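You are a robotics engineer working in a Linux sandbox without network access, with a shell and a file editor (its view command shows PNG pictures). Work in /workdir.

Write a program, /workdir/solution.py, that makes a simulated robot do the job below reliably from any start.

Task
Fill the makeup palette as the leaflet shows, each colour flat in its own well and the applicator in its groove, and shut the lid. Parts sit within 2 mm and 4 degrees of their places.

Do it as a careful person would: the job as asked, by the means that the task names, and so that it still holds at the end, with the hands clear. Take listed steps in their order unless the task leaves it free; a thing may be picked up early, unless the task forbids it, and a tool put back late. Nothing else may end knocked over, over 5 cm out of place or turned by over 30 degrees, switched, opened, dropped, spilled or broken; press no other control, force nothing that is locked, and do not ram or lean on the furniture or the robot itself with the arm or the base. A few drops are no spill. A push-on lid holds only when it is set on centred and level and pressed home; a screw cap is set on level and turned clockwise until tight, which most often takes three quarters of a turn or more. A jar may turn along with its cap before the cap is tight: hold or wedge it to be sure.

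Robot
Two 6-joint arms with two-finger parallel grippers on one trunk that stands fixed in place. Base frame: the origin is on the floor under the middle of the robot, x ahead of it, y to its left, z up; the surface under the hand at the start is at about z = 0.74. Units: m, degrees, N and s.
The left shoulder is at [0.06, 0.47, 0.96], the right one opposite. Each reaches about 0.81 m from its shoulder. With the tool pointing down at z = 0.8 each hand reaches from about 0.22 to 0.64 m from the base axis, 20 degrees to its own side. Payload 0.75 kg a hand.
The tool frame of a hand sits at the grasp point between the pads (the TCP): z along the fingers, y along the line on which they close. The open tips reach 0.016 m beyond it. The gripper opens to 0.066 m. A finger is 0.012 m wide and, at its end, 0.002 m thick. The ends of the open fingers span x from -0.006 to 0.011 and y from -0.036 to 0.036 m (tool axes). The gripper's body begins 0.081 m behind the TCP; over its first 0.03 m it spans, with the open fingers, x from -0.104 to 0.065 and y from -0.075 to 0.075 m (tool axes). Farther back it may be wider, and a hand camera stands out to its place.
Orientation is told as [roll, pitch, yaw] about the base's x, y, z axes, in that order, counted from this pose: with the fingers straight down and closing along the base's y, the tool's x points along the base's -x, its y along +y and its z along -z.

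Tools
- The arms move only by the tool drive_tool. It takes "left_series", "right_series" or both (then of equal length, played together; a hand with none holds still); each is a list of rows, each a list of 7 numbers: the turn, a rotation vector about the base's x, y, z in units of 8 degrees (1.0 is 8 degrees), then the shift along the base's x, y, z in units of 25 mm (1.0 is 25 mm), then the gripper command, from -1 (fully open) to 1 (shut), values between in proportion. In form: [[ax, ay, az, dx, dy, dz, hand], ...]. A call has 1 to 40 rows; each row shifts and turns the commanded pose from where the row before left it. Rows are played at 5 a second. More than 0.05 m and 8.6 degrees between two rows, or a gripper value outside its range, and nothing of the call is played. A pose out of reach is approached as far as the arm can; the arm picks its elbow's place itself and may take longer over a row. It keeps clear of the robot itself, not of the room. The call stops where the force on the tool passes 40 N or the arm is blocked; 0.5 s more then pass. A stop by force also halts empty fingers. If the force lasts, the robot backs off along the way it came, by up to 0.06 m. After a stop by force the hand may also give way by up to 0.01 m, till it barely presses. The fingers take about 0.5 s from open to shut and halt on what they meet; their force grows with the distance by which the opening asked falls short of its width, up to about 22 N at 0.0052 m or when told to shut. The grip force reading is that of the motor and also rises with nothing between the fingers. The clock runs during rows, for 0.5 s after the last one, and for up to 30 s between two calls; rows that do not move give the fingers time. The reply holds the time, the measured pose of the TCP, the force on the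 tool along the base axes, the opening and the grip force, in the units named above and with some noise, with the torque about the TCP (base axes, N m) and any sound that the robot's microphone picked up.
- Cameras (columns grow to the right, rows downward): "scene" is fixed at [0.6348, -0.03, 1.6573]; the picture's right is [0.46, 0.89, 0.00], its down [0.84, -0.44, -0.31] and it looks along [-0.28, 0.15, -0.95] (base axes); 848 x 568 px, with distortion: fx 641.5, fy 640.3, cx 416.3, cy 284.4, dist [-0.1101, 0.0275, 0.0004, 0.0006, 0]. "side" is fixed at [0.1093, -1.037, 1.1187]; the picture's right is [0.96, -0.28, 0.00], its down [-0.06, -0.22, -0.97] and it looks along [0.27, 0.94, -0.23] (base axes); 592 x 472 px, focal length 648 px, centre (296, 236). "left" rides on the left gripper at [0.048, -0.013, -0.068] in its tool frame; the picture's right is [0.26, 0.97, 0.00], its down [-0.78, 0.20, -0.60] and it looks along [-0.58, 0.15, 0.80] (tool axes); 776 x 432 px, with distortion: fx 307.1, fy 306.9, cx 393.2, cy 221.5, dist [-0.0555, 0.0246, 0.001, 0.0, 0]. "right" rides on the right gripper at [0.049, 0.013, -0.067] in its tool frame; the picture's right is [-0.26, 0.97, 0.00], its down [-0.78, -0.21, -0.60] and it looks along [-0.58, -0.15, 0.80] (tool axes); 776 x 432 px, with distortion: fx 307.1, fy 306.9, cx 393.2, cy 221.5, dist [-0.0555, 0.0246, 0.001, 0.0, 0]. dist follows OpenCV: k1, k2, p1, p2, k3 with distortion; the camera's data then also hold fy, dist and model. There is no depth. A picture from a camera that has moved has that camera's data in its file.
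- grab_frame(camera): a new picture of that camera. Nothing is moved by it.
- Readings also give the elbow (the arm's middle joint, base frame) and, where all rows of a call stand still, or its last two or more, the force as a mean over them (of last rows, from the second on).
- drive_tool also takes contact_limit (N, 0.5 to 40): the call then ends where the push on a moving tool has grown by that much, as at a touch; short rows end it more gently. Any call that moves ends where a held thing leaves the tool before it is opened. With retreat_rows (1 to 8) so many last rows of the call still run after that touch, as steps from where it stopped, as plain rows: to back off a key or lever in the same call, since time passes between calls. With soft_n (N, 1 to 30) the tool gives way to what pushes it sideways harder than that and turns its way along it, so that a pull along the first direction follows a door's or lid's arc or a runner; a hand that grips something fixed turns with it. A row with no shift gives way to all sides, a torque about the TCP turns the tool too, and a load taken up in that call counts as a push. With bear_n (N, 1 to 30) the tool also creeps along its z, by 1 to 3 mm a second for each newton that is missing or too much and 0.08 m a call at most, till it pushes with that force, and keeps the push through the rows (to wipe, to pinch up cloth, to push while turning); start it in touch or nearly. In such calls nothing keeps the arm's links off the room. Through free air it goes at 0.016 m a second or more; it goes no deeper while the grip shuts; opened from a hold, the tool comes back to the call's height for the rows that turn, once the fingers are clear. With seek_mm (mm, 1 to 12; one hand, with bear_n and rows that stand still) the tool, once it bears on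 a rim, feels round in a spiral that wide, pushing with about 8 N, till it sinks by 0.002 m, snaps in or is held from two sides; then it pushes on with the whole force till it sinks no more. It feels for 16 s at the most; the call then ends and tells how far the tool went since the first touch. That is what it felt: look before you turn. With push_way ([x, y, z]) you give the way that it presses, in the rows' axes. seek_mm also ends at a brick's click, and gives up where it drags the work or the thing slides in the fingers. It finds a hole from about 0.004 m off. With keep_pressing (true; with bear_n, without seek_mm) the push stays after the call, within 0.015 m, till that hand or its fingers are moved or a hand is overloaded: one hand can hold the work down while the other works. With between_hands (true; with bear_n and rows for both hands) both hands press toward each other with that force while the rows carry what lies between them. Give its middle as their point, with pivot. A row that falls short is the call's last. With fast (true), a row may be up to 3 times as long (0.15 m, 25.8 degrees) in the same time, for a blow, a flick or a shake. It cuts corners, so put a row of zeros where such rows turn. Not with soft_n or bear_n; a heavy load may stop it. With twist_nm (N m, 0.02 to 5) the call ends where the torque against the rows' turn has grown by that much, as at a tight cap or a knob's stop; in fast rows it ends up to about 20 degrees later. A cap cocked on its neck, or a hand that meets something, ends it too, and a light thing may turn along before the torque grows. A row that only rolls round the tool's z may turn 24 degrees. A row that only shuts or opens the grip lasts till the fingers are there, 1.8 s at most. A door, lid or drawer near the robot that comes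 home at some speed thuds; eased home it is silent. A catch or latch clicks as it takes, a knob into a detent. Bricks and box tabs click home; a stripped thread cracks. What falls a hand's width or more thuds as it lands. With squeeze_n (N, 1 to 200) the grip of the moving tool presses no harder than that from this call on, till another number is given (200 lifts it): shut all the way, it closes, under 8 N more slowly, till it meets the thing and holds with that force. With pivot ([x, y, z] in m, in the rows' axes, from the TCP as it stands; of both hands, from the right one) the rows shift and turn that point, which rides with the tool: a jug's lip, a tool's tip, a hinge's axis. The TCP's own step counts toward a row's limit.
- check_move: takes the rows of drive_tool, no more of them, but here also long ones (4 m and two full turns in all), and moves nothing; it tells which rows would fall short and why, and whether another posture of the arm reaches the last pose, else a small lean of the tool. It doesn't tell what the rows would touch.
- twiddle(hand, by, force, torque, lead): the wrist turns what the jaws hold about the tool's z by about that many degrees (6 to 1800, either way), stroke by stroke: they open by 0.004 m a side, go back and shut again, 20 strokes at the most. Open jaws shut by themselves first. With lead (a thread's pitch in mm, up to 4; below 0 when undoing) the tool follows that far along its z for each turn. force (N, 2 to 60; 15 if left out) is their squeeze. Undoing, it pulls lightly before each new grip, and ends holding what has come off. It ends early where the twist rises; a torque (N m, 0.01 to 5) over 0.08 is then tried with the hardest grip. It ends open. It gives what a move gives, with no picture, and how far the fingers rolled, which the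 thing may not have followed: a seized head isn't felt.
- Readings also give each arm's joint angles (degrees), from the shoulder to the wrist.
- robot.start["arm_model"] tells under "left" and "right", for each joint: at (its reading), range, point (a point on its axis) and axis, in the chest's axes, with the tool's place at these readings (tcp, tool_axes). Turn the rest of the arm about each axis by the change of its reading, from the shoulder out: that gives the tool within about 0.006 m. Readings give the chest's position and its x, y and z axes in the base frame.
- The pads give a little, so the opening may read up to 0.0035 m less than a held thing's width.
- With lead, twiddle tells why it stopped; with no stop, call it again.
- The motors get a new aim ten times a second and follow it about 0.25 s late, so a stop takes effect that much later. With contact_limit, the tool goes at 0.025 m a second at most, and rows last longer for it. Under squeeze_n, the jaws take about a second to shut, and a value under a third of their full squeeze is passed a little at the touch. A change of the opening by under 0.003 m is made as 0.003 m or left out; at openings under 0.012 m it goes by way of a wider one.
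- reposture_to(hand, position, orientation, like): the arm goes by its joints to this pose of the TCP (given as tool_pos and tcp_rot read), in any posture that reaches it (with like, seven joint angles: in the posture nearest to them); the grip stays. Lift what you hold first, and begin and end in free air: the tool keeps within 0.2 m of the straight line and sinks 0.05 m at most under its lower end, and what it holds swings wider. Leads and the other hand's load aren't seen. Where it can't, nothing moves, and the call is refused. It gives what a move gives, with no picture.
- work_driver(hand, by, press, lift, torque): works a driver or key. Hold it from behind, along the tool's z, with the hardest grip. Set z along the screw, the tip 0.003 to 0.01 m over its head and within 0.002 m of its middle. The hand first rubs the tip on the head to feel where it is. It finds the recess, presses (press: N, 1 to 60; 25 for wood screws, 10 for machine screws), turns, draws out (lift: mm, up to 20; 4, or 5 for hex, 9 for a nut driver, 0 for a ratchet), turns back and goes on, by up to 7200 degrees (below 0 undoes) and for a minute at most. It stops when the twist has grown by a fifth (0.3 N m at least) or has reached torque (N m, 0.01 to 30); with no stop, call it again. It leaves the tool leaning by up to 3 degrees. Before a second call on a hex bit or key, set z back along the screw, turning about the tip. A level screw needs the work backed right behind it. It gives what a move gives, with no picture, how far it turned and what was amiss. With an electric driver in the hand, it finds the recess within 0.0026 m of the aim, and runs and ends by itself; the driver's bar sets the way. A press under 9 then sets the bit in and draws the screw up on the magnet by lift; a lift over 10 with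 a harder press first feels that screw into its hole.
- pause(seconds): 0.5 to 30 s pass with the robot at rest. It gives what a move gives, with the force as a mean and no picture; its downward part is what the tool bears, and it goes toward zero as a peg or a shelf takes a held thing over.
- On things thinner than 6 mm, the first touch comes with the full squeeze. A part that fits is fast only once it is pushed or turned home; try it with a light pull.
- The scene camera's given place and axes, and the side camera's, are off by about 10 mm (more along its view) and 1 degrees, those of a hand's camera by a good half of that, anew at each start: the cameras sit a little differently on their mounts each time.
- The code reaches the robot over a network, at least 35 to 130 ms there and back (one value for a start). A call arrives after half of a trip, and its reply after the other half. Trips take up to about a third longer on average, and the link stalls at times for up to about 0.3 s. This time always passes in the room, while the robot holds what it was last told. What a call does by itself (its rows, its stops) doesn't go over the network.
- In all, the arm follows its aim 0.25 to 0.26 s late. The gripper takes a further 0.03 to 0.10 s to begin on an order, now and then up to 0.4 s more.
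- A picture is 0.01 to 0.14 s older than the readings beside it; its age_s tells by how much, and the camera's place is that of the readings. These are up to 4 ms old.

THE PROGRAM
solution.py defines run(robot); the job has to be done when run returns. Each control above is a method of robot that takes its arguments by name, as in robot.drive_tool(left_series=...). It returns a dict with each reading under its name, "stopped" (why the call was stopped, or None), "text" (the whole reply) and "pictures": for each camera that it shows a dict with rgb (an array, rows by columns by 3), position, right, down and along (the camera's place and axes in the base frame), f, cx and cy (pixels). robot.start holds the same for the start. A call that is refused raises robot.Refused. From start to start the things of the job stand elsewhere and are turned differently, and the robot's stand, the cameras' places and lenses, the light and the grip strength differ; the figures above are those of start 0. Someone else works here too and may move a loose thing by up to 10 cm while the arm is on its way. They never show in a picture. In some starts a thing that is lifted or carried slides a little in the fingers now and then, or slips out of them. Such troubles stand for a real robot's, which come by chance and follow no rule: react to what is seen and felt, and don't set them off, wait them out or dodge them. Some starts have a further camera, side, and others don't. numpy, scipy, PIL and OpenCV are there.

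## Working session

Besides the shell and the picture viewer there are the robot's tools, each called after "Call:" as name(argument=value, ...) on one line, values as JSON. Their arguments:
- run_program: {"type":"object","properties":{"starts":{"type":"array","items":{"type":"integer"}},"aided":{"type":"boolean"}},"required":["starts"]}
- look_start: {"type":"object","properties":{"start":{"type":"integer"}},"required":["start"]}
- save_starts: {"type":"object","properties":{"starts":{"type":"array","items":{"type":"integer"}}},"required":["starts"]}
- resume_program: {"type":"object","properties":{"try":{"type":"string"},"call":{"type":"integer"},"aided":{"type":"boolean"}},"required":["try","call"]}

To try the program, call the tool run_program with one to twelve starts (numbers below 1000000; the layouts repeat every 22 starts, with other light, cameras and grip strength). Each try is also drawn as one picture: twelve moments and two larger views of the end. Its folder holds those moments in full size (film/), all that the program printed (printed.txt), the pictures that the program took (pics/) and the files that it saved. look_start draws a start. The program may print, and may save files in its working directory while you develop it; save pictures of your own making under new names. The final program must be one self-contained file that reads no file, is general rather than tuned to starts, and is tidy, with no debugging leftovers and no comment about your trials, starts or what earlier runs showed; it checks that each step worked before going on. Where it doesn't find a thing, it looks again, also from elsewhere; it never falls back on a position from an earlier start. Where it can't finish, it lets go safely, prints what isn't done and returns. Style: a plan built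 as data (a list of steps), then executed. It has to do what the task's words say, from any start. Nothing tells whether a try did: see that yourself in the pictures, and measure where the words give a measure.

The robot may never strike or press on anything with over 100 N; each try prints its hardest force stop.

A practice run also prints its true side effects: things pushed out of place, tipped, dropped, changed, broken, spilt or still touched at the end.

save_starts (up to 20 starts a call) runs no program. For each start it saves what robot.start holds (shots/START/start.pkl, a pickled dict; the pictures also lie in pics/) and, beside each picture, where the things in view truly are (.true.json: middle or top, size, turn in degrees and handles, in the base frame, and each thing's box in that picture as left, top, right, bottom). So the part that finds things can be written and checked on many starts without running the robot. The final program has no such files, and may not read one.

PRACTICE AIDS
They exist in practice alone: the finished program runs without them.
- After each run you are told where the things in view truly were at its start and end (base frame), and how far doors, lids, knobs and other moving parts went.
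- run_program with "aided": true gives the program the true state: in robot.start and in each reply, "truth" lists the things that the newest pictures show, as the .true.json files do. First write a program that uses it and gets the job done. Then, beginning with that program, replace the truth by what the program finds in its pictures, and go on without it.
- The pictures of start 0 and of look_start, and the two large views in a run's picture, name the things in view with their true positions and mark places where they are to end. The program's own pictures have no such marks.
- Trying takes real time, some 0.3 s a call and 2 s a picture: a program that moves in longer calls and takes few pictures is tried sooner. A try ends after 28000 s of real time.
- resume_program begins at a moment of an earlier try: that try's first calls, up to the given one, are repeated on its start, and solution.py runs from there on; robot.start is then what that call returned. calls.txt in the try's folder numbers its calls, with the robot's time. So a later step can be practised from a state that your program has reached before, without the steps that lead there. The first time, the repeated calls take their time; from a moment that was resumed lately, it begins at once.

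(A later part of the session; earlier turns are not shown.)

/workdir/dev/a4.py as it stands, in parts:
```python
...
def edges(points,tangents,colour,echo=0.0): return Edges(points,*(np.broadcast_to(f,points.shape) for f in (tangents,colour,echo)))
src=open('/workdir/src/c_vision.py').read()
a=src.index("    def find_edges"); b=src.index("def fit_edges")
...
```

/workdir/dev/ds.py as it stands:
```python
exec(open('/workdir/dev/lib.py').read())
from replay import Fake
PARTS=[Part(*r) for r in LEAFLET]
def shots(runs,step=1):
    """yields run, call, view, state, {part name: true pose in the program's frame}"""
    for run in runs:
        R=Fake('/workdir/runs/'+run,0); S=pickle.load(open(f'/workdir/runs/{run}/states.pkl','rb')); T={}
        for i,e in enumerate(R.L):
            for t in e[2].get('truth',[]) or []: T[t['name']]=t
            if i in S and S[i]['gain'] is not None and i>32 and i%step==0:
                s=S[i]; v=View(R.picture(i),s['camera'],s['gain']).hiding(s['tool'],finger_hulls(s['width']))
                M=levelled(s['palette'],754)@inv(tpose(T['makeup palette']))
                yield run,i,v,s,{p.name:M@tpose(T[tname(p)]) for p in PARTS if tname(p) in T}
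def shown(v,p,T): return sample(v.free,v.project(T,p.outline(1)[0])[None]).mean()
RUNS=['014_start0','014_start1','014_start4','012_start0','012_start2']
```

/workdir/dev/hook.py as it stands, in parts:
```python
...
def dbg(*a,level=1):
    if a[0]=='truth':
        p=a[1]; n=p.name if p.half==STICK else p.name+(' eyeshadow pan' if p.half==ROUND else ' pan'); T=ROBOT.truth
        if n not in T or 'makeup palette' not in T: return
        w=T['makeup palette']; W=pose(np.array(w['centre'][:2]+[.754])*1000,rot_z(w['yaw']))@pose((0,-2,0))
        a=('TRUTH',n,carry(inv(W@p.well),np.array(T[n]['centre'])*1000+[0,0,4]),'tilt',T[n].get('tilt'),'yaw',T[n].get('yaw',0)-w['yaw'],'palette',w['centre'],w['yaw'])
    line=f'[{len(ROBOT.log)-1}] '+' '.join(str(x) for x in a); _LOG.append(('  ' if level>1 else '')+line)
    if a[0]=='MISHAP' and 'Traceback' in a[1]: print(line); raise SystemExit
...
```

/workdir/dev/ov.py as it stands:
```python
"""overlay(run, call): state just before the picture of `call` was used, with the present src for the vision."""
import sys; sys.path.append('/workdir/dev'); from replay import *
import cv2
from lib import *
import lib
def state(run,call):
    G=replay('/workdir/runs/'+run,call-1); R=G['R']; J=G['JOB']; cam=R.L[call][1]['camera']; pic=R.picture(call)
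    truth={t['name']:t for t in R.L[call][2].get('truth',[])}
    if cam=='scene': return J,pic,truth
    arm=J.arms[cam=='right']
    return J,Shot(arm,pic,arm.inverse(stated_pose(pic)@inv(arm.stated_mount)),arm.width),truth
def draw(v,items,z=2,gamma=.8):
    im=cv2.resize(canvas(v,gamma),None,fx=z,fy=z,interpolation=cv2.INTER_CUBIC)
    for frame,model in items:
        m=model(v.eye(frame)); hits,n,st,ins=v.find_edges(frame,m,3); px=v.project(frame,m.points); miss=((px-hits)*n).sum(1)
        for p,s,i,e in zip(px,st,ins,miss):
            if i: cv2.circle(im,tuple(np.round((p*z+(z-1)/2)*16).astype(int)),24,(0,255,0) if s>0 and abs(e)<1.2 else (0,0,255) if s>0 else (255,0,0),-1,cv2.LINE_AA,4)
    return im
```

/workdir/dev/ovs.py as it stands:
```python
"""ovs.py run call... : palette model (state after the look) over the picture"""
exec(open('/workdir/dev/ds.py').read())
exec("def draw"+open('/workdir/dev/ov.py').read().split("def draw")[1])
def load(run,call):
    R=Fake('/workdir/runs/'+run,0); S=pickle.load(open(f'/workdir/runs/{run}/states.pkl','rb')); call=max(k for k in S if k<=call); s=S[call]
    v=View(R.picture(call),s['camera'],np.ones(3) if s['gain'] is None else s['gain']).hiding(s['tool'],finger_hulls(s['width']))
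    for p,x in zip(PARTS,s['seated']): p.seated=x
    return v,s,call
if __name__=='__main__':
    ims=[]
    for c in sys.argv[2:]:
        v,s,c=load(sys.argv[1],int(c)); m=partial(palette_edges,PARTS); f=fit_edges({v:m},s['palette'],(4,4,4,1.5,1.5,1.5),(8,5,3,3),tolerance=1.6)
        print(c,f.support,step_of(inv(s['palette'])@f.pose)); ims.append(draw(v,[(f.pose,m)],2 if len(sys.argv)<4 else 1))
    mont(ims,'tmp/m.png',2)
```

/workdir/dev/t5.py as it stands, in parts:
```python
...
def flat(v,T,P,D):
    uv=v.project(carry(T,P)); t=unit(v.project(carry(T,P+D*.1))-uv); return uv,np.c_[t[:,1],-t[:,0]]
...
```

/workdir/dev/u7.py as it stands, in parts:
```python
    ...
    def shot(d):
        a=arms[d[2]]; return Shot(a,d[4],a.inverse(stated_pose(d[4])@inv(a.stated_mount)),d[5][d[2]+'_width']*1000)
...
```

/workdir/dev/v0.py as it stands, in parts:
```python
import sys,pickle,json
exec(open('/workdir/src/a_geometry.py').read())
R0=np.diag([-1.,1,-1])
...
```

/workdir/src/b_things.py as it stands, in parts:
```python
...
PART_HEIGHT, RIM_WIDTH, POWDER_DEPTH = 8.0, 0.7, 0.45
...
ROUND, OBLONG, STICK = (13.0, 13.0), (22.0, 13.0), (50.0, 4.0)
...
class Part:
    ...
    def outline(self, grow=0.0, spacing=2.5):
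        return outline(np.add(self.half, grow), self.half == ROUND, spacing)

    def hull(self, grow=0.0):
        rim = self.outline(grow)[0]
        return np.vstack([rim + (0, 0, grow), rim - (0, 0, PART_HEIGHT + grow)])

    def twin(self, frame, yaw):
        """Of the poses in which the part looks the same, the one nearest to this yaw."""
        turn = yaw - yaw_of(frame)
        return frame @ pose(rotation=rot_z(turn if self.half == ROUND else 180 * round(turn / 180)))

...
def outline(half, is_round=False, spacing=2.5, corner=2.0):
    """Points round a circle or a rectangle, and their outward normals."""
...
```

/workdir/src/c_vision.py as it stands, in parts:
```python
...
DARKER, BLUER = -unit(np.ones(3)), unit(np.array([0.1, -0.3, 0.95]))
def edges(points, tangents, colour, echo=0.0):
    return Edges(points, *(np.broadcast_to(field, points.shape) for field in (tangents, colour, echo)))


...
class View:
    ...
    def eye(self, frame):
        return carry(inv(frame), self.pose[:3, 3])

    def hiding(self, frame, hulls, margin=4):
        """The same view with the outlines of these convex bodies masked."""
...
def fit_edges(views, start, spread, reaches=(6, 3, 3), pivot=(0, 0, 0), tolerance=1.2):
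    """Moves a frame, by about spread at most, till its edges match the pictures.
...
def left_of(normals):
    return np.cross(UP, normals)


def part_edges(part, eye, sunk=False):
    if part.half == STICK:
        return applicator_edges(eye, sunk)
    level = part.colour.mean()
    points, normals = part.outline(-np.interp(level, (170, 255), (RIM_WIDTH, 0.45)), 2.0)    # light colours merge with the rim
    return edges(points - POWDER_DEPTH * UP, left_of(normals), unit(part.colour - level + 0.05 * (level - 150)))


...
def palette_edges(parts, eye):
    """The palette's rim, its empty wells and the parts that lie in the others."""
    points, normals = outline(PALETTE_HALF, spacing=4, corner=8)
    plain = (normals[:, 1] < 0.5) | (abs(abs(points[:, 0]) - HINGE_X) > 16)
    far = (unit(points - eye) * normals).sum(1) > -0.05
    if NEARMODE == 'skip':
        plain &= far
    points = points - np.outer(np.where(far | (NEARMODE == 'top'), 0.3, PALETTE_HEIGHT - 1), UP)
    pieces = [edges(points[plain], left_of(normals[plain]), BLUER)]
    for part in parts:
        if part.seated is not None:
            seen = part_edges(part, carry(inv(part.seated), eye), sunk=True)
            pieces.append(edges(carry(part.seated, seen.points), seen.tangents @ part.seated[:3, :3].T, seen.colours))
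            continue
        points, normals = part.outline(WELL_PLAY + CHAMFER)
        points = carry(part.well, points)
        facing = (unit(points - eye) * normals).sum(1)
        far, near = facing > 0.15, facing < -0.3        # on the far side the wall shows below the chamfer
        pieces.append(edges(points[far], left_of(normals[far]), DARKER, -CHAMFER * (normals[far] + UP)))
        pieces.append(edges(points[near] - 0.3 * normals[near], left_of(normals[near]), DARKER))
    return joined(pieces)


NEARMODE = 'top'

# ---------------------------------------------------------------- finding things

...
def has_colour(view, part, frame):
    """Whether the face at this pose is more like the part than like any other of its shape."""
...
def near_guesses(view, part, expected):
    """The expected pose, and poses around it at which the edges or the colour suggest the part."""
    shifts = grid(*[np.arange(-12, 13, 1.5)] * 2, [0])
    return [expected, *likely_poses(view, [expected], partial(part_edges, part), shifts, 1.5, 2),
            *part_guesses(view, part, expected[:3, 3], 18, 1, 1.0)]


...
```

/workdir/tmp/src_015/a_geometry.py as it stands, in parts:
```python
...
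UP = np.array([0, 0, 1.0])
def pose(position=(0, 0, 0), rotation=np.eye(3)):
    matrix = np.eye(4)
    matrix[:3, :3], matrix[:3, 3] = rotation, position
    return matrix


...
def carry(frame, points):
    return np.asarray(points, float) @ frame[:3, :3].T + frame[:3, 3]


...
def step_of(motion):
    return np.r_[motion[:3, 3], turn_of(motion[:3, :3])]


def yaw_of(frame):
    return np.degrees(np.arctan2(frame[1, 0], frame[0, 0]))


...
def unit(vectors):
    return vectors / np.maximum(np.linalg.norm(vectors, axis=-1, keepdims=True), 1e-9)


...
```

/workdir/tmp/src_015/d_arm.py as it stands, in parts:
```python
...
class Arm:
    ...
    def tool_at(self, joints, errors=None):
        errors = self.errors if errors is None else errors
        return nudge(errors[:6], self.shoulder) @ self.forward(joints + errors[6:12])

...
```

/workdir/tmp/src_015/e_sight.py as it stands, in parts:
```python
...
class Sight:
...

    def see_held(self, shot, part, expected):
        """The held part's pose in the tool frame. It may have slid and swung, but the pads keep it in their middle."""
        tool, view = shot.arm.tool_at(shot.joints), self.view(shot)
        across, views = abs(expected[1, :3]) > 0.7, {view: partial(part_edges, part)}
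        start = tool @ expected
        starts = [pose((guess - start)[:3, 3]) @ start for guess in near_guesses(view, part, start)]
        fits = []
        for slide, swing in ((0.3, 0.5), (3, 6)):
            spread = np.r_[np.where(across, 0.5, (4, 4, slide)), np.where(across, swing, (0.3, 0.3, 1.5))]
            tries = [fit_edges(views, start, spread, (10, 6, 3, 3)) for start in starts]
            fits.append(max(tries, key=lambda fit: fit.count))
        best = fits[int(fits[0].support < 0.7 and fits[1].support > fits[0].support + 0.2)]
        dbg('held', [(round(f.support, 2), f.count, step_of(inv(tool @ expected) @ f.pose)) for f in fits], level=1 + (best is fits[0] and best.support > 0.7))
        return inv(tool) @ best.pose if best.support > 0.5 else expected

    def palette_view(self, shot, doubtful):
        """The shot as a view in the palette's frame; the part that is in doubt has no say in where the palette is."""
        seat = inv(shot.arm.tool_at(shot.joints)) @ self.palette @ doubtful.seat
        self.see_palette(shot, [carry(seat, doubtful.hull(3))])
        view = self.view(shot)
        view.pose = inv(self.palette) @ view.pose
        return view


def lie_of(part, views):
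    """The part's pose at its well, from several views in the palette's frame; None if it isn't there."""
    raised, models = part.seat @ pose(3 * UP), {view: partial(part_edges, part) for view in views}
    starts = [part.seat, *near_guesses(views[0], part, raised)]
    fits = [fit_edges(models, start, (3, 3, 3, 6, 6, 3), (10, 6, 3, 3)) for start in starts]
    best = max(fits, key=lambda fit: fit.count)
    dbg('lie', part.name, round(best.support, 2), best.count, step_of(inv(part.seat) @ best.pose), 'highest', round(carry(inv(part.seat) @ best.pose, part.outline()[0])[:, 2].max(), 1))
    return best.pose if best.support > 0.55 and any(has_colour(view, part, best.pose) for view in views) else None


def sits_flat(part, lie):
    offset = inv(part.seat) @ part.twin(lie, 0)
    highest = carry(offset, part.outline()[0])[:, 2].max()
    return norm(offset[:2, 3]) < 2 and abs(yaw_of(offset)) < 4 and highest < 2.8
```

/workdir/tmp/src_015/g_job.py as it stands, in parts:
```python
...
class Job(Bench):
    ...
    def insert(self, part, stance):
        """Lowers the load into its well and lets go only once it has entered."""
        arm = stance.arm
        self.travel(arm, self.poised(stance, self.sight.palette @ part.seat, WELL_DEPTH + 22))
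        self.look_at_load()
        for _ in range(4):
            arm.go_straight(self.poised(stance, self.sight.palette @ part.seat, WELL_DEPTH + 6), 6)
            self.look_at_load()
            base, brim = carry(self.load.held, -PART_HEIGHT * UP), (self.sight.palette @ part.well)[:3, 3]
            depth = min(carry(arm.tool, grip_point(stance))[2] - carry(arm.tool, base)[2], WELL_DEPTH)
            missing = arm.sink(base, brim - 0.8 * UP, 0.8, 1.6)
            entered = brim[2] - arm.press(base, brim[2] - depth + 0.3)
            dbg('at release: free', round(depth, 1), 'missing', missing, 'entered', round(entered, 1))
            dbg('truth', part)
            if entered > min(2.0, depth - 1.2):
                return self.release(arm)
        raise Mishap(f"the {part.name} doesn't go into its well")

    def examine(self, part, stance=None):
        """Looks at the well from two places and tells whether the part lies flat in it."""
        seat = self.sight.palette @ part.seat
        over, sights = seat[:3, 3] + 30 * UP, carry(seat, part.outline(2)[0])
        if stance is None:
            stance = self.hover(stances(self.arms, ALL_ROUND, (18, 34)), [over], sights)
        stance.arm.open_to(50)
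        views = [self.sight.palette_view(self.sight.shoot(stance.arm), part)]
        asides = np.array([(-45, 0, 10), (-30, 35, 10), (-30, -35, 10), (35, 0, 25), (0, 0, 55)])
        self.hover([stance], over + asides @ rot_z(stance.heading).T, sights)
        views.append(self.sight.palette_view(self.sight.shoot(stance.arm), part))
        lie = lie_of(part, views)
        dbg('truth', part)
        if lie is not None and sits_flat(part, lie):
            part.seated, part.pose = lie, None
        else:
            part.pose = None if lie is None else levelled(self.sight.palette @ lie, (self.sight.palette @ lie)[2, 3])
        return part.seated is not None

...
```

```bash
cd /workdir; cat > dev/ed.py <<'EOF'
def sub(f,a,b):
    f='/workdir/src/'+{'a':'a_geometry','b':'b_things','c':'c_vision','d':'d_arm','e':'e_sight','f':'f_routes','g':'g_job'}[f]+'.py'
    s=open(f).read(); assert s.count(a)==1,(f,s.count(a),a); open(f,'w').write(s.replace(a,b))
def between(f,a,b,new):
    f='/workdir/src/'+{'a':'a_geometry','b':'b_things','c':'c_vision','d':'d_arm','e':'e_sight','f':'f_routes','g':'g_job'}[f]+'.py'
    s=open(f).read(); assert s.count(a)==1,(f,s.count(a),a); i=s.index(a); j=len(s) if b is None else s.index(b,i+1); open(f,'w').write(s[:i]+new+s[j:])
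EOF
python3 - <<'EOF'
exec(open('dev/ed.py').read())
between('c',"    far = (unit(points - eye) * normals).sum(1) > -0.05","    for part in parts:",'''    plain &= (unit(points - eye) * normals).sum(1) > -0.05      # a side that faces the eye shows no clear edge
    pieces = [edges(points[plain] - 0.3 * UP, left_of(normals[plain]), BLUER)]
''')
sub('c',"NEARMODE = 'top'\n\n","")
between('e',"    def see_held","    def palette_view",'''    def see_held(self, shot, part, expected):
        """The held part's pose in the tool frame. It may have slid and swung, but the pads keep it in their middle."""
        tool, view = shot.arm.tool_at(shot.joints), self.view(shot)
        across, views = abs(expected[1, :3]) > 0.7, {view: partial(part_edges, part)}
        start = tool @ expected
        starts = [pose((guess - start)[:3, 3]) @ start for guess in near_guesses(view, part, start)]
        fits = []
        for swing in (0.5, 6):
            spread = np.r_[np.where(across, 0.5, (4, 4, 2)), np.where(across, swing, (0.3, 0.3, 1.5))]
            tries = [fit_edges(views, start, spread, (10, 6, 3, 3)) for start in starts]
            fits.append(max(tries, key=lambda fit: fit.count))
        best = fits[int(fits[0].support < 0.7 and fits[1].support > fits[0].support + 0.2)]
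        dbg('held', [(round(f.support, 2), f.count, step_of(inv(tool @ expected) @ f.pose)) for f in fits], level=1 + (best is fits[0] and best.support > 0.7))
        if best.support < 0.5:
            return expected
        ray = view.eye(best.pose)       # a bright rim makes a part look nearer, so a small rise is not believed
        unreal = np.clip((inv(start) @ best.pose)[2, 3], -0.8, 3)
        return inv(tool) @ best.pose @ pose(-unreal * ray / ray[2])

''')
between('e',"def lie_of",None,'''def lie_of(part, views):
    """The part's pose at its well, from several views in the palette's frame, or None; and whether it sits flat."""
    models = {view: partial(part_edges, part, sunk=True) for view in views}
    starts = [part.seat, *near_guesses(views[0], part, part.seat @ pose(3 * UP))]
    spread = (3, 3, 3, 0.1 if part.half == STICK else 6, 6, 3)
    best = max((fit_edges(models, start, spread, (10, 6, 3, 3)) for start in starts), key=lambda fit: fit.count)
    dbg('lie', part.name, round(best.support, 2), best.count, step_of(inv(part.seat) @ best.pose), 'highest', round(carry(inv(part.seat) @ best.pose, part.outline()[0])[:, 2].max(), 1))
    if best.support < 0.55 or not any(has_colour(view, part, best.pose) for view in views):
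        return None, False
    offset = inv(part.seat) @ part.twin(best.pose, 0)
    if norm(offset[:2, 3]) > 2 or abs(yaw_of(offset)) > 4 or carry(offset, part.outline()[0])[:, 2].max() > 2.8:
        return best.pose, False
    return fit_edges(models, part.seat, (0.6, 0.6, 0.001, 0.001, 0.001, 1), (4, 3)).pose, True
''')
sub('g','''        lie = lie_of(part, views)
        dbg('truth', part)
        if lie is not None and sits_flat(part, lie):
''','''        lie, flat = lie_of(part, views)
        dbg('truth', part)
        if flat:
''')
EOF
grep -n "^$" src/c_vision.py | sed -n 1,1p >/dev/null; sed -n '/^def palette_edges/,/finding things/p' src/c_vision.py; cat > dev/a8.py <<'EOF'
"""replays lie_of on recorded examinations"""
exec(open('/workdir/dev/ovs.py').read().split("if __name__")[0])
import re
VERBOSE=1; np.set_printoptions(legacy='1.25')
for run in sys.argv[2:]:
    S=pickle.load(open(f'/workdir/runs/{run}/states.pkl','rb')); L=open(f'runs/{run}/debug.txt').read().split('\n')
    for n,l in enumerate(L):
        m=re.match(r'\[(\d+)\] lie (\w+)',l)
        if not m or not re.match(sys.argv[1],m[2]): continue
        p=[p for p in PARTS if p.name==m[2]][0]; views=[]
        for c in sorted(k for k in S if k<=int(m[1]))[-2:]:
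            v,s,c=load(run,c); f=fit_edges({v.hiding(s['palette']@p.seat,[p.hull(3)]):partial(palette_edges,PARTS)},s['palette'],(4,4,4,1.5,1.5,1.5),(8,5,3,3),tolerance=1.6)
            v.pose=inv(f.pose)@v.pose; views.append(v)
        print(run,m[1],L[n+1].split(p.name)[1][:45] if p.name in L[n+1] else '',end=' '); lie,flat=lie_of(p,views)
        if not flat: print('      NOT FLAT' if lie is not None else '      NONE')
EOF
python3 dev/a8.py 'appl|high|blus|white|black|yell' 015_start0 015_start1 015_start4 | cut -c1-190
```

```text
def palette_edges(parts, eye):
    """The palette's rim, its empty wells and the parts that lie in the others."""
    points, normals = outline(PALETTE_HALF, spacing=4, corner=8)
    plain = (normals[:, 1] < 0.5) | (abs(abs(points[:, 0]) - HINGE_X) > 16)
    plain &= (unit(points - eye) * normals).sum(1) > -0.05      # a side that faces the eye shows no clear edge
    pieces = [edges(points[plain] - 0.3 * UP, left_of(normals[plain]), BLUER)]
    for part in parts:
        if part.seated is not None:
            seen = part_edges(part, carry(inv(part.seated), eye), sunk=True)
            pieces.append(edges(carry(part.seated, seen.points), seen.tangents @ part.seated[:3, :3].T, seen.colours))
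            continue
        points, normals = part.outline(WELL_PLAY + CHAMFER)
        points = carry(part.well, points)
        facing = (unit(points - eye) * normals).sum(1)
        far, near = facing > 0.15, facing < -0.3        # on the far side the wall shows below the chamfer
        pieces.append(edges(points[far], left_of(normals[far]), DARKER, -CHAMFER * (normals[far] + UP)))
        pieces.append(edges(points[near] - 0.3 * normals[near], left_of(normals[near]), DARKER))
    return joined(pieces)


# ---------------------------------------------------------------- finding things
015_start0 67  eyeshadow pan [-0.72 -1.19  3.  ] tilt 0 yaw lie white 0.88 69 [-0.46 -0.71  1.14  5.67 -0.07  0.07] highest 2.4
015_start0 117  eyeshadow pan [-0.71 -1.56  3.  ] tilt 0 yaw lie yellow 1.0 76 [-0.51 -0.45  0.11 -0.48  0.26 -0.  ] highest 0.2
015_start0 405  eyeshadow pan [-1.  0.  3.] tilt 0 yaw -31.0 lie black 1.0 76 [-0.34  0.43 -0.32 -0.44  1.11  0.  ] highest -0.0
015_start0 788  pan [ 0.74 -0.02  3.  ] tilt 0 yaw 0.0 palet lie highlighter 1.0 132 [ 0.6   0.17  0.71 -1.9  -0.89 -0.22] highest 1.4
015_start0 926  pan [ 0.21 -1.03  3.  ] tilt 0 yaw 0.0 palet lie blusher 1.0 132 [-0.17  0.03  0.74 -1.03 -0.41  0.1 ] highest 1.1
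015_start0 1341  [-1.06 -0.5   3.  ] tilt 0 yaw 0.0 palette [ lie applicator 1.0 90 [-0.33  0.1  -0.14 -0.   -0.53  0.04] highest 0.3
015_start0 1346  [-1.06 -0.5   3.  ] tilt 0 yaw 0.0 palette [ lie applicator 1.0 73 [-0.32  0.09  0.17 -0.   -0.44 -0.04] highest 0.6
015_start0 1460  eyeshadow pan [-1.05 -0.12  3.  ] tilt 0 yaw lie black 1.0 76 [-0.29  0.73 -1.15 -0.73  0.12  0.  ] highest -1.0
015_start0 1490  eyeshadow pan [-1.05 -0.12  3.  ] tilt 0 yaw lie black 1.0 76 [-0.25  0.7  -1.13 -0.88  0.67  0.  ] highest -0.9
015_start0 1520  eyeshadow pan [-1.05 -0.12  3.  ] tilt 0 yaw lie black 1.0 76 [-0.26  0.68 -1.05 -1.    0.27  0.  ] highest -0.8
015_start0 1555  eyeshadow pan [-1.05 -0.12  3.  ] tilt 0 yaw lie black 1.0 76 [-0.2   0.43 -0.31 -0.57  0.18 -0.  ] highest -0.2
015_start0 1585  eyeshadow pan [-1.05 -0.12  3.  ] tilt 0 yaw lie black 1.0 76 [-0.24  0.74 -1.13 -0.98  0.62  0.  ] highest -0.9
015_start0 1615  eyeshadow pan [-1.05 -0.12  3.  ] tilt 0 yaw lie black 1.0 76 [-0.23  0.68 -0.95 -1.41  0.69  0.  ] highest -0.6
015_start1 103  eyeshadow pan [-0.83 -0.01  3.  ] tilt 0 yaw lie white 1.0 78 [ 0.06  0.28  0.71  0.35  1.79 -0.  ] highest 1.1
015_start1 164  eyeshadow pan [-0.48 -0.07  5.  ] tilt 8 yaw lie yellow 1.0 76 [-0.19 -0.12  1.84  2.72  6.39  0.  ] highest 3.4
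      NOT FLAT
015_start1 169  eyeshadow pan [-0.48 -0.07  5.  ] tilt 8 yaw lie yellow 1.0 76 [-0.18 -0.12  1.78  3.69  6.32  0.01] highest 3.4
      NOT FLAT
015_start1 263  eyeshadow pan [ 0.51 -0.21  3.  ] tilt 0 yaw lie yellow 1.0 76 [ 0.61 -0.1   0.01  0.33  0.91 -0.  ] highest 0.2
015_start1 780  eyeshadow pan [ 0.74 -0.96  3.  ] tilt 0 yaw lie black 1.0 76 [ 0.36 -0.22  0.04 -0.87  0.22  0.  ] highest 0.2
015_start1 822  pan [0.45 0.28 3.  ] tilt 0 yaw 0.0 palette  lie highlighter 1.0 132 [ 0.66  0.05  0.1   0.79 -0.17 -0.14] highest 0.3
015_start1 861  pan [-0.6   0.07  3.  ] tilt 0 yaw 0.0 palet lie blusher 1.0 132 [-0.25 -0.3   0.43 -1.2  -0.09 -0.04] highest 0.7
015_start1 942  [-0.18 -0.19  3.  ] tilt 0 yaw 0.0 palette [ lie applicator 1.0 83 [ 0.77 -0.23 -0.21 -0.   -0.01  0.49] highest -0.2
015_start1 971  [-0.18 -0.19  3.  ] tilt 0 yaw 0.0 palette [ lie applicator 1.0 89 [ 0.71 -0.17  0.06 -0.   -0.17  0.55] highest 0.2
015_start1 1042  [-0.18 -0.19  3.  ] tilt 0 yaw 0.0 palette [ lie applicator 1.0 89 [ 0.67 -0.2   0.03 -0.   -0.21  0.52] highest 0.2
015_start1 1080  [-0.18 -0.19  3.  ] tilt 0 yaw 0.0 palette [ lie applicator 1.0 89 [ 0.72 -0.21  0.01 -0.   -0.09  0.5 ] highest 0.1
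015_start1 1155  [-0.34 -1.18  3.  ] tilt 0 yaw 0.0 palette [ lie applicator 1.0 83 [-0.53 -0.44 -0.47 -0.   -0.55  0.27] highest 0.0
015_start1 1168  [-0.34 -1.18  3.  ] tilt 0 yaw 0.0 palette [ lie applicator 1.0 89 [-0.54 -0.4  -0.08 -0.   -0.52  0.3 ] highest 0.4
015_start1 1238  [-1.17 -0.04  3.  ] tilt 0 yaw 0.0 palette [ lie applicator 1.0 83 [-0.43  0.25 -0.36 -0.   -0.31 -0.05] highest -0.1
015_start1 1251  [-1.17 -0.04  3.  ] tilt 0 yaw 0.0 palette [ lie applicator 0.99 88 [-0.31  0.51 -0.41  0.   -0.31 -0.04] highest -0.1
015_start1 1324  [-0.18 -0.19  3.  ] tilt 0 yaw 0.0 palette [ lie applicator 1.0 81 [-0.44 -0.35 -0.34 -0.   -0.08  0.  ] highest -0.3
015_start4 66  eyeshadow pan [0.75 0.04 3.  ] tilt 0 yaw 23 lie white 0.94 73 [ 0.58  0.12  0.96 -0.39  4.68  0.01] highest 2.0
015_start4 112  eyeshadow pan [0.26 0.49 3.  ] tilt 0 yaw 19 lie yellow 1.0 76 [-0.11  0.01  0.18 -0.37 -0.39 -0.  ] highest 0.3
015_start4 531  eyeshadow pan [-1.62  0.26  6.  ] tilt 12 ya lie black 1.0 76 [-1.01  0.37  2.4   1.6  11.19 -0.01] highest 4.9
      NOT FLAT
015_start4 536  eyeshadow pan [-1.62  0.26  6.  ] tilt 12 ya lie black 1.0 76 [-1.02  0.36  2.38  1.74 11.09  0.  ] highest 4.9
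      NOT FLAT
015_start4 652  eyeshadow pan [-0.11  0.17  3.  ] tilt 0 yaw lie black 1.0 76 [-0.47 -0.25  0.08 -0.82  0.04 -0.  ] highest 0.3
015_start4 743  pan [-0.54  0.42  3.  ] tilt 0 yaw 181.0 pal lie highlighter 1.0 132 [-0.52  0.25  0.27 -0.95  0.06  0.29] highest 0.5
015_start4 783  pan [0.53 0.92 3.  ] tilt 0 yaw 180.0 palett lie blusher 1.0 132 [ 0.4   0.39  0.44 -1.29  0.74  0.06] highest 1.0
015_start4 881  [ 0.84 -0.19  3.  ] tilt 0 yaw 0.0 palette [ lie applicator 0.98 78 [ 0.15 -0.07  0.24 -0.   -0.21 -0.2 ] highest 0.4
015_start4 900  [ 0.84 -0.19  3.  ] tilt 0 yaw 0.0 palette [ lie applicator 0.86 77 [ 0.12 -0.09  0.42 -0.   -0.56 -0.31] highest 0.9
015_start4 914  eyeshadow pan [-0.25 -0.82  3.  ] tilt 0 yaw lie black 1.0 76 [-0.49 -0.19  0.15 -0.6  -0.69  0.  ] highest 0.4
015_start4 919  [ 0.84 -0.19  3.  ] tilt 0 yaw 0.0 palette [ lie applicator 0.88 72 [ 0.3  -0.04  0.57 -0.   -0.21 -0.35] highest 0.7
```

```bash
cd /workdir; for s in 1 4 15; do echo == $s; grep -A1 'at release' runs/015_start$s/debug.txt | grep -v '^--' | sed 's/eyeshadow pan//; s/palette .*//; s/at release://; s/\[[0-9]*\] TRUTH//' | paste - - | cut -c1-170; done; awk -F'[][]' '$2>=505 && $2<=531' runs/015_start4/debug.txt | grep -v TEXT | grep -E 'sink|press|held' | cut -c1-200
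```

```text
== 1
[83]  free 5.0 missing [ 0.34 -0.14 -0.28] entered 0.9	 white  [-1.68  1.12  7.  ] tilt 2 yaw -30.0 
[97]  free 5.0 missing [0.33 1.02 1.19] entered 3.0	 white  [ 0.16 -0.15  4.  ] tilt 2 yaw -30.0 
[158]  free 3.5 missing [0.24 0.63 1.73] entered 2.1	 yellow  [-1.47  0.07  7.  ] tilt 0 yaw -31.0 
[243]  free 4.6 missing [ 0.25 -0.33 -0.35] entered 1.4	 yellow  [-1.47  0.07  7.  ] tilt 0 yaw -30.0 
[257]  free 4.6 missing [-0.05  0.53 -0.3 ] entered 3.6	 yellow  [-0.34  0.92  4.  ] tilt 0 yaw -30.0 
[348]  free 5.0 missing [0.17 0.71 2.85] entered 3.9	 orange  [-0.14 -0.13  4.  ] tilt 2 yaw -51.0 
[392]  free 3.7 missing [-0.01  0.02 -0.48] entered 1.6	 red  [ 1.1  -0.64  6.  ] tilt 1 yaw -12.0 
[407]  free 3.6 missing [-0.11 -0.77 -0.11] entered 1.8	 red  [1.23 0.35 6.  ] tilt 1 yaw -12.0 
[423]  free 3.5 missing [-0.31  0.26 -0.48] entered 2.0	 red  [-0.03 -1.49  6.  ] tilt 1 yaw -13.0 
[438]  free 3.4 missing [ 0.44 -0.08 -0.27] entered 2.2	 red  [ 1.1  -0.64  6.  ] tilt 1 yaw -12.0 
[477]  free 3.4 missing [-0.    0.41  0.01] entered 1.6	 purple  [ 0.45 -0.56  6.  ] tilt 1 yaw -12.0 
[492]  free 3.5 missing [-0.81 -0.35  1.2 ] entered 0.4	 purple  [1.72 1.29 7.  ] tilt 1 yaw -12.0 
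[509]  free 3.4 missing [ 0.38 -0.7   0.28] entered 1.7	 purple  [0.59 0.43 6.  ] tilt 0 yaw -11.0 
[522]  free 3.4 missing [ 0.44 -0.83 -0.06] entered 1.3	 purple  [0.59 0.43 6.  ] tilt 1 yaw -12.0 
[571]  free 4.7 missing [-0.8 -0.8 -0.2] entered 3.3	 purple  [0.59 0.43 5.  ] tilt 1 yaw -11.0 
[643]  free 4.2 missing [0.17 0.59 1.19] entered 2.8	 blue  [ 0.66 -1.61  4.  ] tilt 1 yaw -59.0 
[682]  free 4.4 missing [ 0.57 -1.   -0.01] entered 2.6	 green  [0.19 0.15 5.  ] tilt 0 yaw -32.0 
[720]  free 4.3 missing [-0.21 -0.66 -0.03] entered 2.0	 brown  [-0.46  0.23  6.  ] tilt 0 yaw -42.0 
[736]  free 4.2 missing [-0.17 -1.02  0.38] entered 2.8	 brown  [-0.46  0.23  5.  ] tilt 0 yaw -42.0 
[774]  free 3.7 missing [ 0.56 -0.01  0.59] entered 2.2	 black  [ 0.74 -0.96  6.  ] tilt 0 yaw -52.0 
[816]  free 3.7 missing [-0.68  0.52 -0.14] entered 2.9	 highlighter pan [0.45 0.28 4.  ] tilt 0 yaw 0.0 
[855]  free 4.1 missing [0.57 0.09 0.39] entered 2.6	 blusher pan [-0.6   0.07  5.  ] tilt 2 yaw 0.0 
[894]  free 4.5 missing [ 0.14  1.02 -0.47] entered 3.1	 bronzer pan [ 0.33 -0.41  4.  ] tilt 1 yaw 1.0 
[936]  free 3.6 missing [0.17 1.61 1.75] entered 2.6	 applicator [-0.18 -0.19  5.  ] tilt 1 yaw 0.0 
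[1149]  free 5.0 missing [ 0.95 -0.72 -0.35] entered 3.6	 applicator [-1.33 -1.03  4.  ] tilt 1 yaw 0.0 
[1232]  free 4.5 missing [-0.16 -0.12 -0.07] entered 3.3	 applicator [-0.34 -1.18  5.  ] tilt 1 yaw 0.0 
[1318]  free 5.0 missing [-0.38  0.26 -0.19] entered 4.3	 applicator [-0.18 -0.19  4.  ] tilt 1 yaw 0.0 
== 4
[60]  free 4.4 missing [1.92 0.91 1.13] entered 3.3	 white  [0.9  1.03 6.  ] tilt 1 yaw 23.0 
[106]  free 4.3 missing [ 1.46 -0.84  2.13] entered 2.1	 yellow  [0.26 0.49 6.  ] tilt 0 yaw 19.0 
[188]  free 4.0 missing [ 0.98 -0.47  1.83] entered 0.8	 orange  [-1.22  1.1   7.  ] tilt 1 yaw 339.0 
[206]  free 3.9 missing [-0.58 -0.33  0.22] entered 1.4	 orange  [-1.38  0.11  7.  ] tilt 3 yaw 339.0 
[220]  free 3.7 missing [ 0.91 -0.08  1.34] entered 1.3	 orange  [-0.39 -0.05  7.  ] tilt 3 yaw 339.0 
[236]  free 3.7 missing [ 0.02 -0.25 -0.42] entered 2.4	 orange  [-0.39 -0.05  5.  ] tilt 3 yaw 339.0 
[273]  free 3.6 missing [0.68 0.14 0.5 ] entered 2.1	 red  [ 0.06 -0.3   6.  ] tilt 1 yaw 39.0 
[327]  free 5.0 missing [0.55 0.61 0.46] entered 3.9	 purple  [ 0.55 -0.01  4.  ] tilt 1 yaw 60.0 
[377]  free 5.0 missing [ 0.03  0.2  -0.48] entered 2.9	 blue  [0.06 0.44 5.  ] tilt 4 yaw 36.0 
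[428]  free 3.7 missing [-0.24 -0.19 -0.18] entered 2.9	 green  [0.51 0.19 5.  ] tilt 8 yaw 58.0 
[468]  free 4.6 missing [-0.33  0.07  1.55] entered 2.3	 brown  [0.01 0.64 5.  ] tilt 1 yaw 100.0 
[506]  free 3.4 missing [ 0.62  0.7  -0.23] entered 1.9	 black  [ 0.35 -0.05  6.  ] tilt 2 yaw 59.0 
[525]  free 3.4 missing [-0.65  0.78 -0.45] entered 2.0	 black  [-1.62  0.26  6.  ] tilt 10 yaw 59.0 
[646]  free 4.2 missing [ 0.62 -0.14 -0.14] entered 3.1	 black  [ 0.35 -0.05  4.  ] tilt 1 yaw 106.0 
[722]  free 4.8 missing [ 0.21  0.55 -0.16] entered 1.4	 highlighter pan [-1.53  0.55  6.  ] tilt 0 yaw 180.0 
[737]  free 4.5 missing [-0.14 -0.47 -0.2 ] entered 2.6	 highlighter pan [-1.53  0.55  5.  ] tilt 0 yaw 180.0 
[777]  free 4.9 missing [0.45 0.68 0.19] entered 3.7	 blusher pan [0.53 0.92 4.  ] tilt 1 yaw 180.0 
[817]  free 4.8 missing [ 0.23  0.63 -0.1 ] entered 3.1	 bronzer pan [ 0.33 -0.41  4.  ] tilt 1 yaw 180.0 
[860]  free 5.0 missing [ 0.92  0.21 -0.34] entered 0.5	 applicator [-3.26 -0.62  5.  ] tilt 3 yaw 0.0 
[875]  free 5.0 missing [0.8  0.38 0.17] entered 3.5	 applicator [ 0.84 -0.19  3.  ] tilt 1 yaw 0.0 
== 15
[191]  free 3.8 missing [-0.45  1.3   1.63] entered 2.4	 white  [-0.12  0.35  5.  ] tilt 1 yaw -150.0 
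[231]  free 5.0 missing [ 2.32 -1.29  2.69] entered 3.1	 yellow  [-1.  -0.2  5. ] tilt 1 yaw -170.0 
[269]  free 5.0 missing [ 1.03 -0.66  1.87] entered 4.0	 orange  [0.05 0.39 4.  ] tilt 0 yaw -200.0 
[317]  free 3.1 missing [ 0.92 -0.14  0.92] entered -0.2	 red  [-0.43  0.43  8.  ] tilt 3 yaw -160.0 
[330]  free 3.1 missing [ 1.4  -0.37  0.91] entered 0.7	 red  [-0.43  0.43  7.  ] tilt 3 yaw -160.0 
[340]  free 3.1 missing [ 0.87 -0.56  1.12] entered 0.2	 red  [-0.33 -1.57  8.  ] tilt 2 yaw -160.0 
[353]  free 3.0 missing [ 0.82 -0.23  1.15] entered 0.6	 red  [-1.38 -0.62  8.  ] tilt 2 yaw -159.0 
[404]  free 3.7 missing [-0.08  0.65  0.09] entered -0.1	 red  [-1.32 -1.62  8.  ] tilt 1 yaw -119.0 
[419]  free 3.6 missing [ 0.92 -0.72  1.16] entered 1.2	 red  [-0.46 -1.77  7.  ] tilt 1 yaw -117.0 
[434]  free 3.6 missing [-0.45  0.11  1.06] entered 1.6	 red  [ 0.47 -0.7   6.  ] tilt 0 yaw -118.0 
[447]  free 3.6 missing [-0.01 -0.27 -0.49] entered -2.4	 red  [-2.32 -3.9  10.  ] tilt 1 yaw -117.0 
[504]  free 4.2 missing [ 0.14 -0.46 -3.8 ] entered -4.6	 red  [ 1.46 -0.63 12.  ] tilt 2 yaw -190.0 
[555]  free 4.8 missing [-0.09 -0.05  0.05] entered 2.3	 red  [-0.43  0.43  6.  ] tilt 0 yaw -152.0 
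[603]  free 4.1 missing [ 0.29 -0.51  2.44] entered 2.5	 purple  [ 0.52 -0.18  6.  ] tilt 2 yaw -180.0 
[654]  free 4.4 missing [0.65 0.13 0.31] entered 2.9	 blue  [-0.29 -1.73  5.  ] tilt 1 yaw -165.0 
[689]  free 4.7 missing [ 0.08 -0.07  0.02] entered 0.5	 green  [-0.8  -3.88  8.  ] tilt 5 yaw -160.0 
[703]  free 4.6 missing [0.75 0.34 0.24] entered 1.5	 green  [ 0.05 -1.82  6.  ] tilt 4 yaw -160.0 
[719]  free 4.5 missing [ 0.31 -0.06  1.84] entered -1.5	 green  [-0.87 -2.88 10.  ] tilt 4 yaw -160.0 
[736]  free 4.4 missing [ 0.8  -1.64  0.95] entered 0.5	 green  [ 1.19 -3.74  8.  ] tilt 4 yaw -160.0 
[784]  free 4.6 missing [-0.21 -0.46 -0.13] entered 1.8	 green  [ 0.05 -1.82  5.  ] tilt 1 yaw -121.0 
[804]  free 4.7 missing [-0.61 -0.68  0.29] entered 1.1	 green  [ 0.05 -1.82  6.  ] tilt 1 yaw -121.0 
[821]  free 4.6 missing [ 0.82  0.85 -0.15] entered 1.5	 green  [-1.94 -1.96  6.  ] tilt 10 yaw -119.0 
[838]  free 4.3 missing [-0.26 -0.23 -0.25] entered 2.1	 green  [-0.02 -0.82  5.  ] tilt 9 yaw -119.0 
[926]  free 3.9 missing [ 0.19  0.02 -0.38] entered 3.0	 green  [-0.02 -0.82  5.  ] tilt 1 yaw -124.0 
[966]  free 4.6 missing [ 0.42 -0.19  0.5 ] entered 2.6	 brown  [-0.44 -0.74  6.  ] tilt 0 yaw -190.0 
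[1007]  free 4.5 missing [ 0.74  0.15 -0.1 ] entered 3.0	 black  [-0.38 -0.85  5.  ] tilt 2 yaw -170.0 
[1089]  free 3.3 missing [ 0.45 -0.49  1.65] entered 2.3	 highlighter pan [-0.12  0.09  6.  ] tilt 1 yaw 0.0 
[1170]  free 4.1 missing [-0.75 -0.7  -0.18] entered 2.2	 blusher pan [-1.18 -1.02  6.  ] tilt 0 yaw -180.0 
[1247]  free 5.0 missing [ 0.38 -0.53  2.1 ] entered -0.6	 bronzer pan [-1.19 -3.07  8.  ] tilt 1 yaw -180.0 
[1258]  free 5.0 missing [-0.08 -0.71 -0.32] entered 0.7	 bronzer pan [-0.3  -1.02  7.  ] tilt 0 yaw -180.0 
[1273]  free 5.0 missing [0.73 0.62 2.81] entered 1.8	 bronzer pan [-0.3  -1.02  5.  ] tilt 1 yaw -180.0 
[1285]  free 5.0 missing [0.98 0.12 1.79] entered 1.0	 bronzer pan [-0.35 -0.02  6.  ] tilt 0 yaw -180.0 
[1336]  free 4.0 missing [ 0.68 -0.37  1.05] entered 2.2	 bronzer pan [0.65 0.03 5.  ] tilt 0 yaw -180.0 
  [508] held [(1.0, 26, array([-0.02,  0.02, -0.  ,  0.  , -0.05,  0.  ])), (1.0, 26, array([-0.09,  0.04, -0.11, -0.  , -2.17, -0.  ]))]
  [508] sink [ 0.67  0.37 -5.89] [-0.   -0.84  0.57 -0.63 -0.32  0.62]
  [509] sink [-0.1  -0.75 -6.5 ] [-0.22  0.64 -0.38 -0.33 -0.04  0.23]
  [510] sink [-0.49 -0.88 -6.28] [-0.26  0.8  -0.47 -0.32  0.11  0.26]
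  [511] sink [-1.28 -0.59 -5.56] [-0.25  0.81 -0.46  0.16  0.16 -0.25]
  [512] sink [ 0.14  2.53 -1.03] [ 0.19  0.52  0.13  0.44 -0.04 -0.51]
  [513] sink [-0.77  0.73 -2.19] [ 0.3   0.65 -0.62  0.35  0.09 -0.15]
  [514] sink [ 0.5  -0.7  -2.39] [ 0.19  0.67 -0.61  0.33  0.07 -0.29]
  [515] sink [ 0.98 -0.9  -1.93] [-0.26  0.65 -0.58 -0.01  0.1  -0.26]
  [516] sink [ 0.44 -0.39 -1.59] [-0.23  0.61 -0.53 -0.2   0.16 -0.01]
  [517] sink [-0.05 -0.29 -1.68] [-0.22  0.72 -0.54 -0.25  0.15  0.1 ]
  [518] sink [-0.15 -0.63 -1.57] [-0.21  0.82 -0.57 -0.24  0.27  0.1 ]
  [519] sink [-0.25 -0.65 -1.56] [-0.19  0.93 -0.59 -0.23  0.34  0.02]
  [520] sink [-0.89  1.27 -0.59] [-0.19  0.77 -0.37 -0.01 -0.29 -0.09]
  [521] sink [-0.65  0.78 -0.45] [ 0.29  0.72 -0.26 -0.25 -0.36  0.12]
  [521] press 2.72
  [522] press 2.7
  [523] press 1.71
```

```bash
cd /workdir; python3 - <<'EOF'
exec(open('dev/ed.py').read())
sub('c',"points, normals = part.outline(-np.interp(level, (170, 255), (RIM_WIDTH, 0.45)), 2.0)    # light colours merge with the rim",
"rim = np.interp(level, (170, 240, 255), (RIM_WIDTH, 0.55, 0.2))       # light colours merge with the bright rim\n    points, normals = part.outline(-rim, 2.0)")
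EOF
python3 dev/a8.py 'white' 015_start0 015_start1 015_start4 015_start15 014_start0 014_start1 014_start4| cut -c1-190;  awk -F'[][]' '$2<=175' runs/015_start15/debug.txt | grep -v TEXT | grep -vE '^  .*(sink|palette fit|hover)' | cut -c1-200 | tail -62
```

```text
015_start0 67  eyeshadow pan [-0.72 -1.19  3.  ] tilt 0 yaw lie white 1.0 80 [-0.41 -0.46  0.1   3.26 -1.02 -0.  ] highest 0.9
015_start1 103  eyeshadow pan [-0.83 -0.01  3.  ] tilt 0 yaw lie white 1.0 80 [-0.07  0.58 -0.16 -2.67  0.14 -0.  ] highest 0.4
015_start4 66  eyeshadow pan [0.75 0.04 3.  ] tilt 0 yaw 23 lie white 1.0 80 [ 0.32  0.    0.13  1.58  1.16 -0.  ] highest 0.6
015_start15 197  eyeshadow pan [-0.05 -0.65  3.  ] tilt 0 yaw lie white 0.96 77 [-0.55  0.55  0.11 -1.35  0.36 -0.  ] highest 0.4
  [68] white [510.36 159.74 764.  ]
  [68] yellow [455.26 159.7  764.  ]
  [68] orange [565.93 214.78 764.  ]
  [68] red [455.77 269.23 764.  ]
  [68] purple [565.44 159.8  764.  ]
  [68] blue [510.96 269.55 764.  ]
  [68] green [455.58 214.55 764.  ]
  [68] brown [566.62 270.02 764.  ]
  [68] black [510.82 214.21 764.  ]
  [68] highlighter [ 518.07 -163.6   764.  ]
  [68] blusher [ 463.19 -164.98  764.  ]
  [68] bronzer [ 573.91 -161.94  764.  ]
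  [68] applicator [ 520.81 -228.67  764.  ]
[68] shifted [ 10.1  -12.06   0.31   0.24  -0.19   3.89]
[68] MISHAP Mishap("the palette didn't come along")
[68] shift [-2.55 19.84 -0.05  0.    0.   -0.  ] [485.82  15.75] 0.1 [ 58.  -10.   -3.5] left (True, 26, 180)
  [72] palette 0.93 153 [ 1.01  1.48 -0.33 -0.28  0.33  0.38]
  [74] palette 0.87 154 [-1.66  0.09 -0.72  0.26 -0.79 -0.45]
[85] pinch [-1.28  0.32 -0.03] 8.4
[92] scene palette 1.0 [  6.79 -11.67  -0.33   0.05   0.01   2.63]
  [96] palette 0.99 299 [0.24 1.36 0.38 0.17 0.06 0.33]
[99] scene palette 1.0 [-0.19 -1.61 -1.46  0.02 -0.22 -0.27]
  [99] white [508.4  160.34 764.  ]
  [99] yellow [453.26 160.06 764.  ]
  [99] orange [563.62 215.66 764.  ]
  [99] red [453.14 269.63 764.  ]
  [99] purple [563.56 160.76 764.  ]
  [99] blue [508.33 270.18 764.  ]
  [99] green [453.36 214.72 764.  ]
  [99] brown [563.97 270.79 764.  ]
  [99] black [508.59 214.88 764.  ]
  [99] highlighter [ 518.07 -163.39  764.  ]
  [99] blusher [ 462.76 -165.17  764.  ]
  [99] bronzer [ 574.01 -161.5   764.  ]
  [99] applicator [ 521.16 -228.64  764.  ]
[99] shifted [  6.97 -10.3    0.06   0.01   0.3    2.95]
[100] scene palette 1.0 [ 0.03 -0.07 -0.28 -0.14 -0.07  0.  ]
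[100] grasp white left [  1.  34. 280.] [  1.  34. 260.] 0.7 [290. 140. 748.]
  [103] part white 1.0 found [1.59 0.61 0.89] lean 0.0 residual [ 0.09  0.08  0.8  -0.04  0.22 -0.01] z 764.1
  [105] part white 1.0 found [0.51 0.62 2.02] lean 0.0 residual [ 0.36  0.4   1.75 -0.21  0.24 -1.2 ] z 764.2
[115] grip [ 0.43 -1.14  0.74] now [-0.02 -1.06  0.61] width 24.3
  [128] press 0.89
  [129] press 0.77
  [130] press 0.77
[132] set down [ 0.62 -0.89  1.11] -0.2
[136] scene palette 1.0 [ 0.03 -0.09 -0.31 -0.15 -0.07  0.01]
[136] grasp white right [ 1. 34. 80.] [  1.  34. 126.] 7.9 [447.88 -43.1  757.58]
  [140] part white 0.88 found [ 0.62  1.75 -0.09] lean 0.0 residual [ 0.    0.01 -0.07 -0.13  0.14 -0.01] z 748.0
[142] MISHAP Mishap('the white is not where it was')
[146] scene palette 1.0 [ 0.05 -0.09 -0.35 -0.15 -0.06  0.01]
  [146] white [288.63 135.85 764.  ]
[147] scene palette 1.0 [ 0.04 -0.09 -0.33 -0.14 -0.07  0.01]
[147] grasp white right [ 1. 34. 80.] [  1.  34. 126.] 9.9 [447.88 -43.1  757.58]
[151] part white 1.0 found [  2.35   6.14 -18.62] lean 0.0 residual [-0.03  0.2  -2.2  -0.08  0.08 -0.11] z 747.9
[153] MISHAP Mishap('the white is not where it was')
[157] scene palette 1.0 [ 0.05 -0.1  -0.34 -0.14 -0.06  0.01]
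  [157] white [288.63 135.85 764.  ]
[158] scene palette 1.0 [ 0.04 -0.1  -0.34 -0.15 -0.06 -0.01]
[158] grasp white right [ 1. 34. 80.] [  1.  34. 126.] 11.0 [447.88 -43.1  757.58]
[162] part white 1.0 found [  2.31   6.39 -18.44] lean 0.0 residual [-0.03  0.18 -2.   -0.08  0.03 -0.08] z 747.9
  [164] part white 0.85 found [ 0.03 -0.3   1.85] lean 0.0 residual [ 0.08 -0.17  1.34 -0.   -0.11  0.85] z 748.0
[175] grip [ 1.36 -0.32 -0.03] now [ 1.97 -0.71  0.13] width 24.3
```

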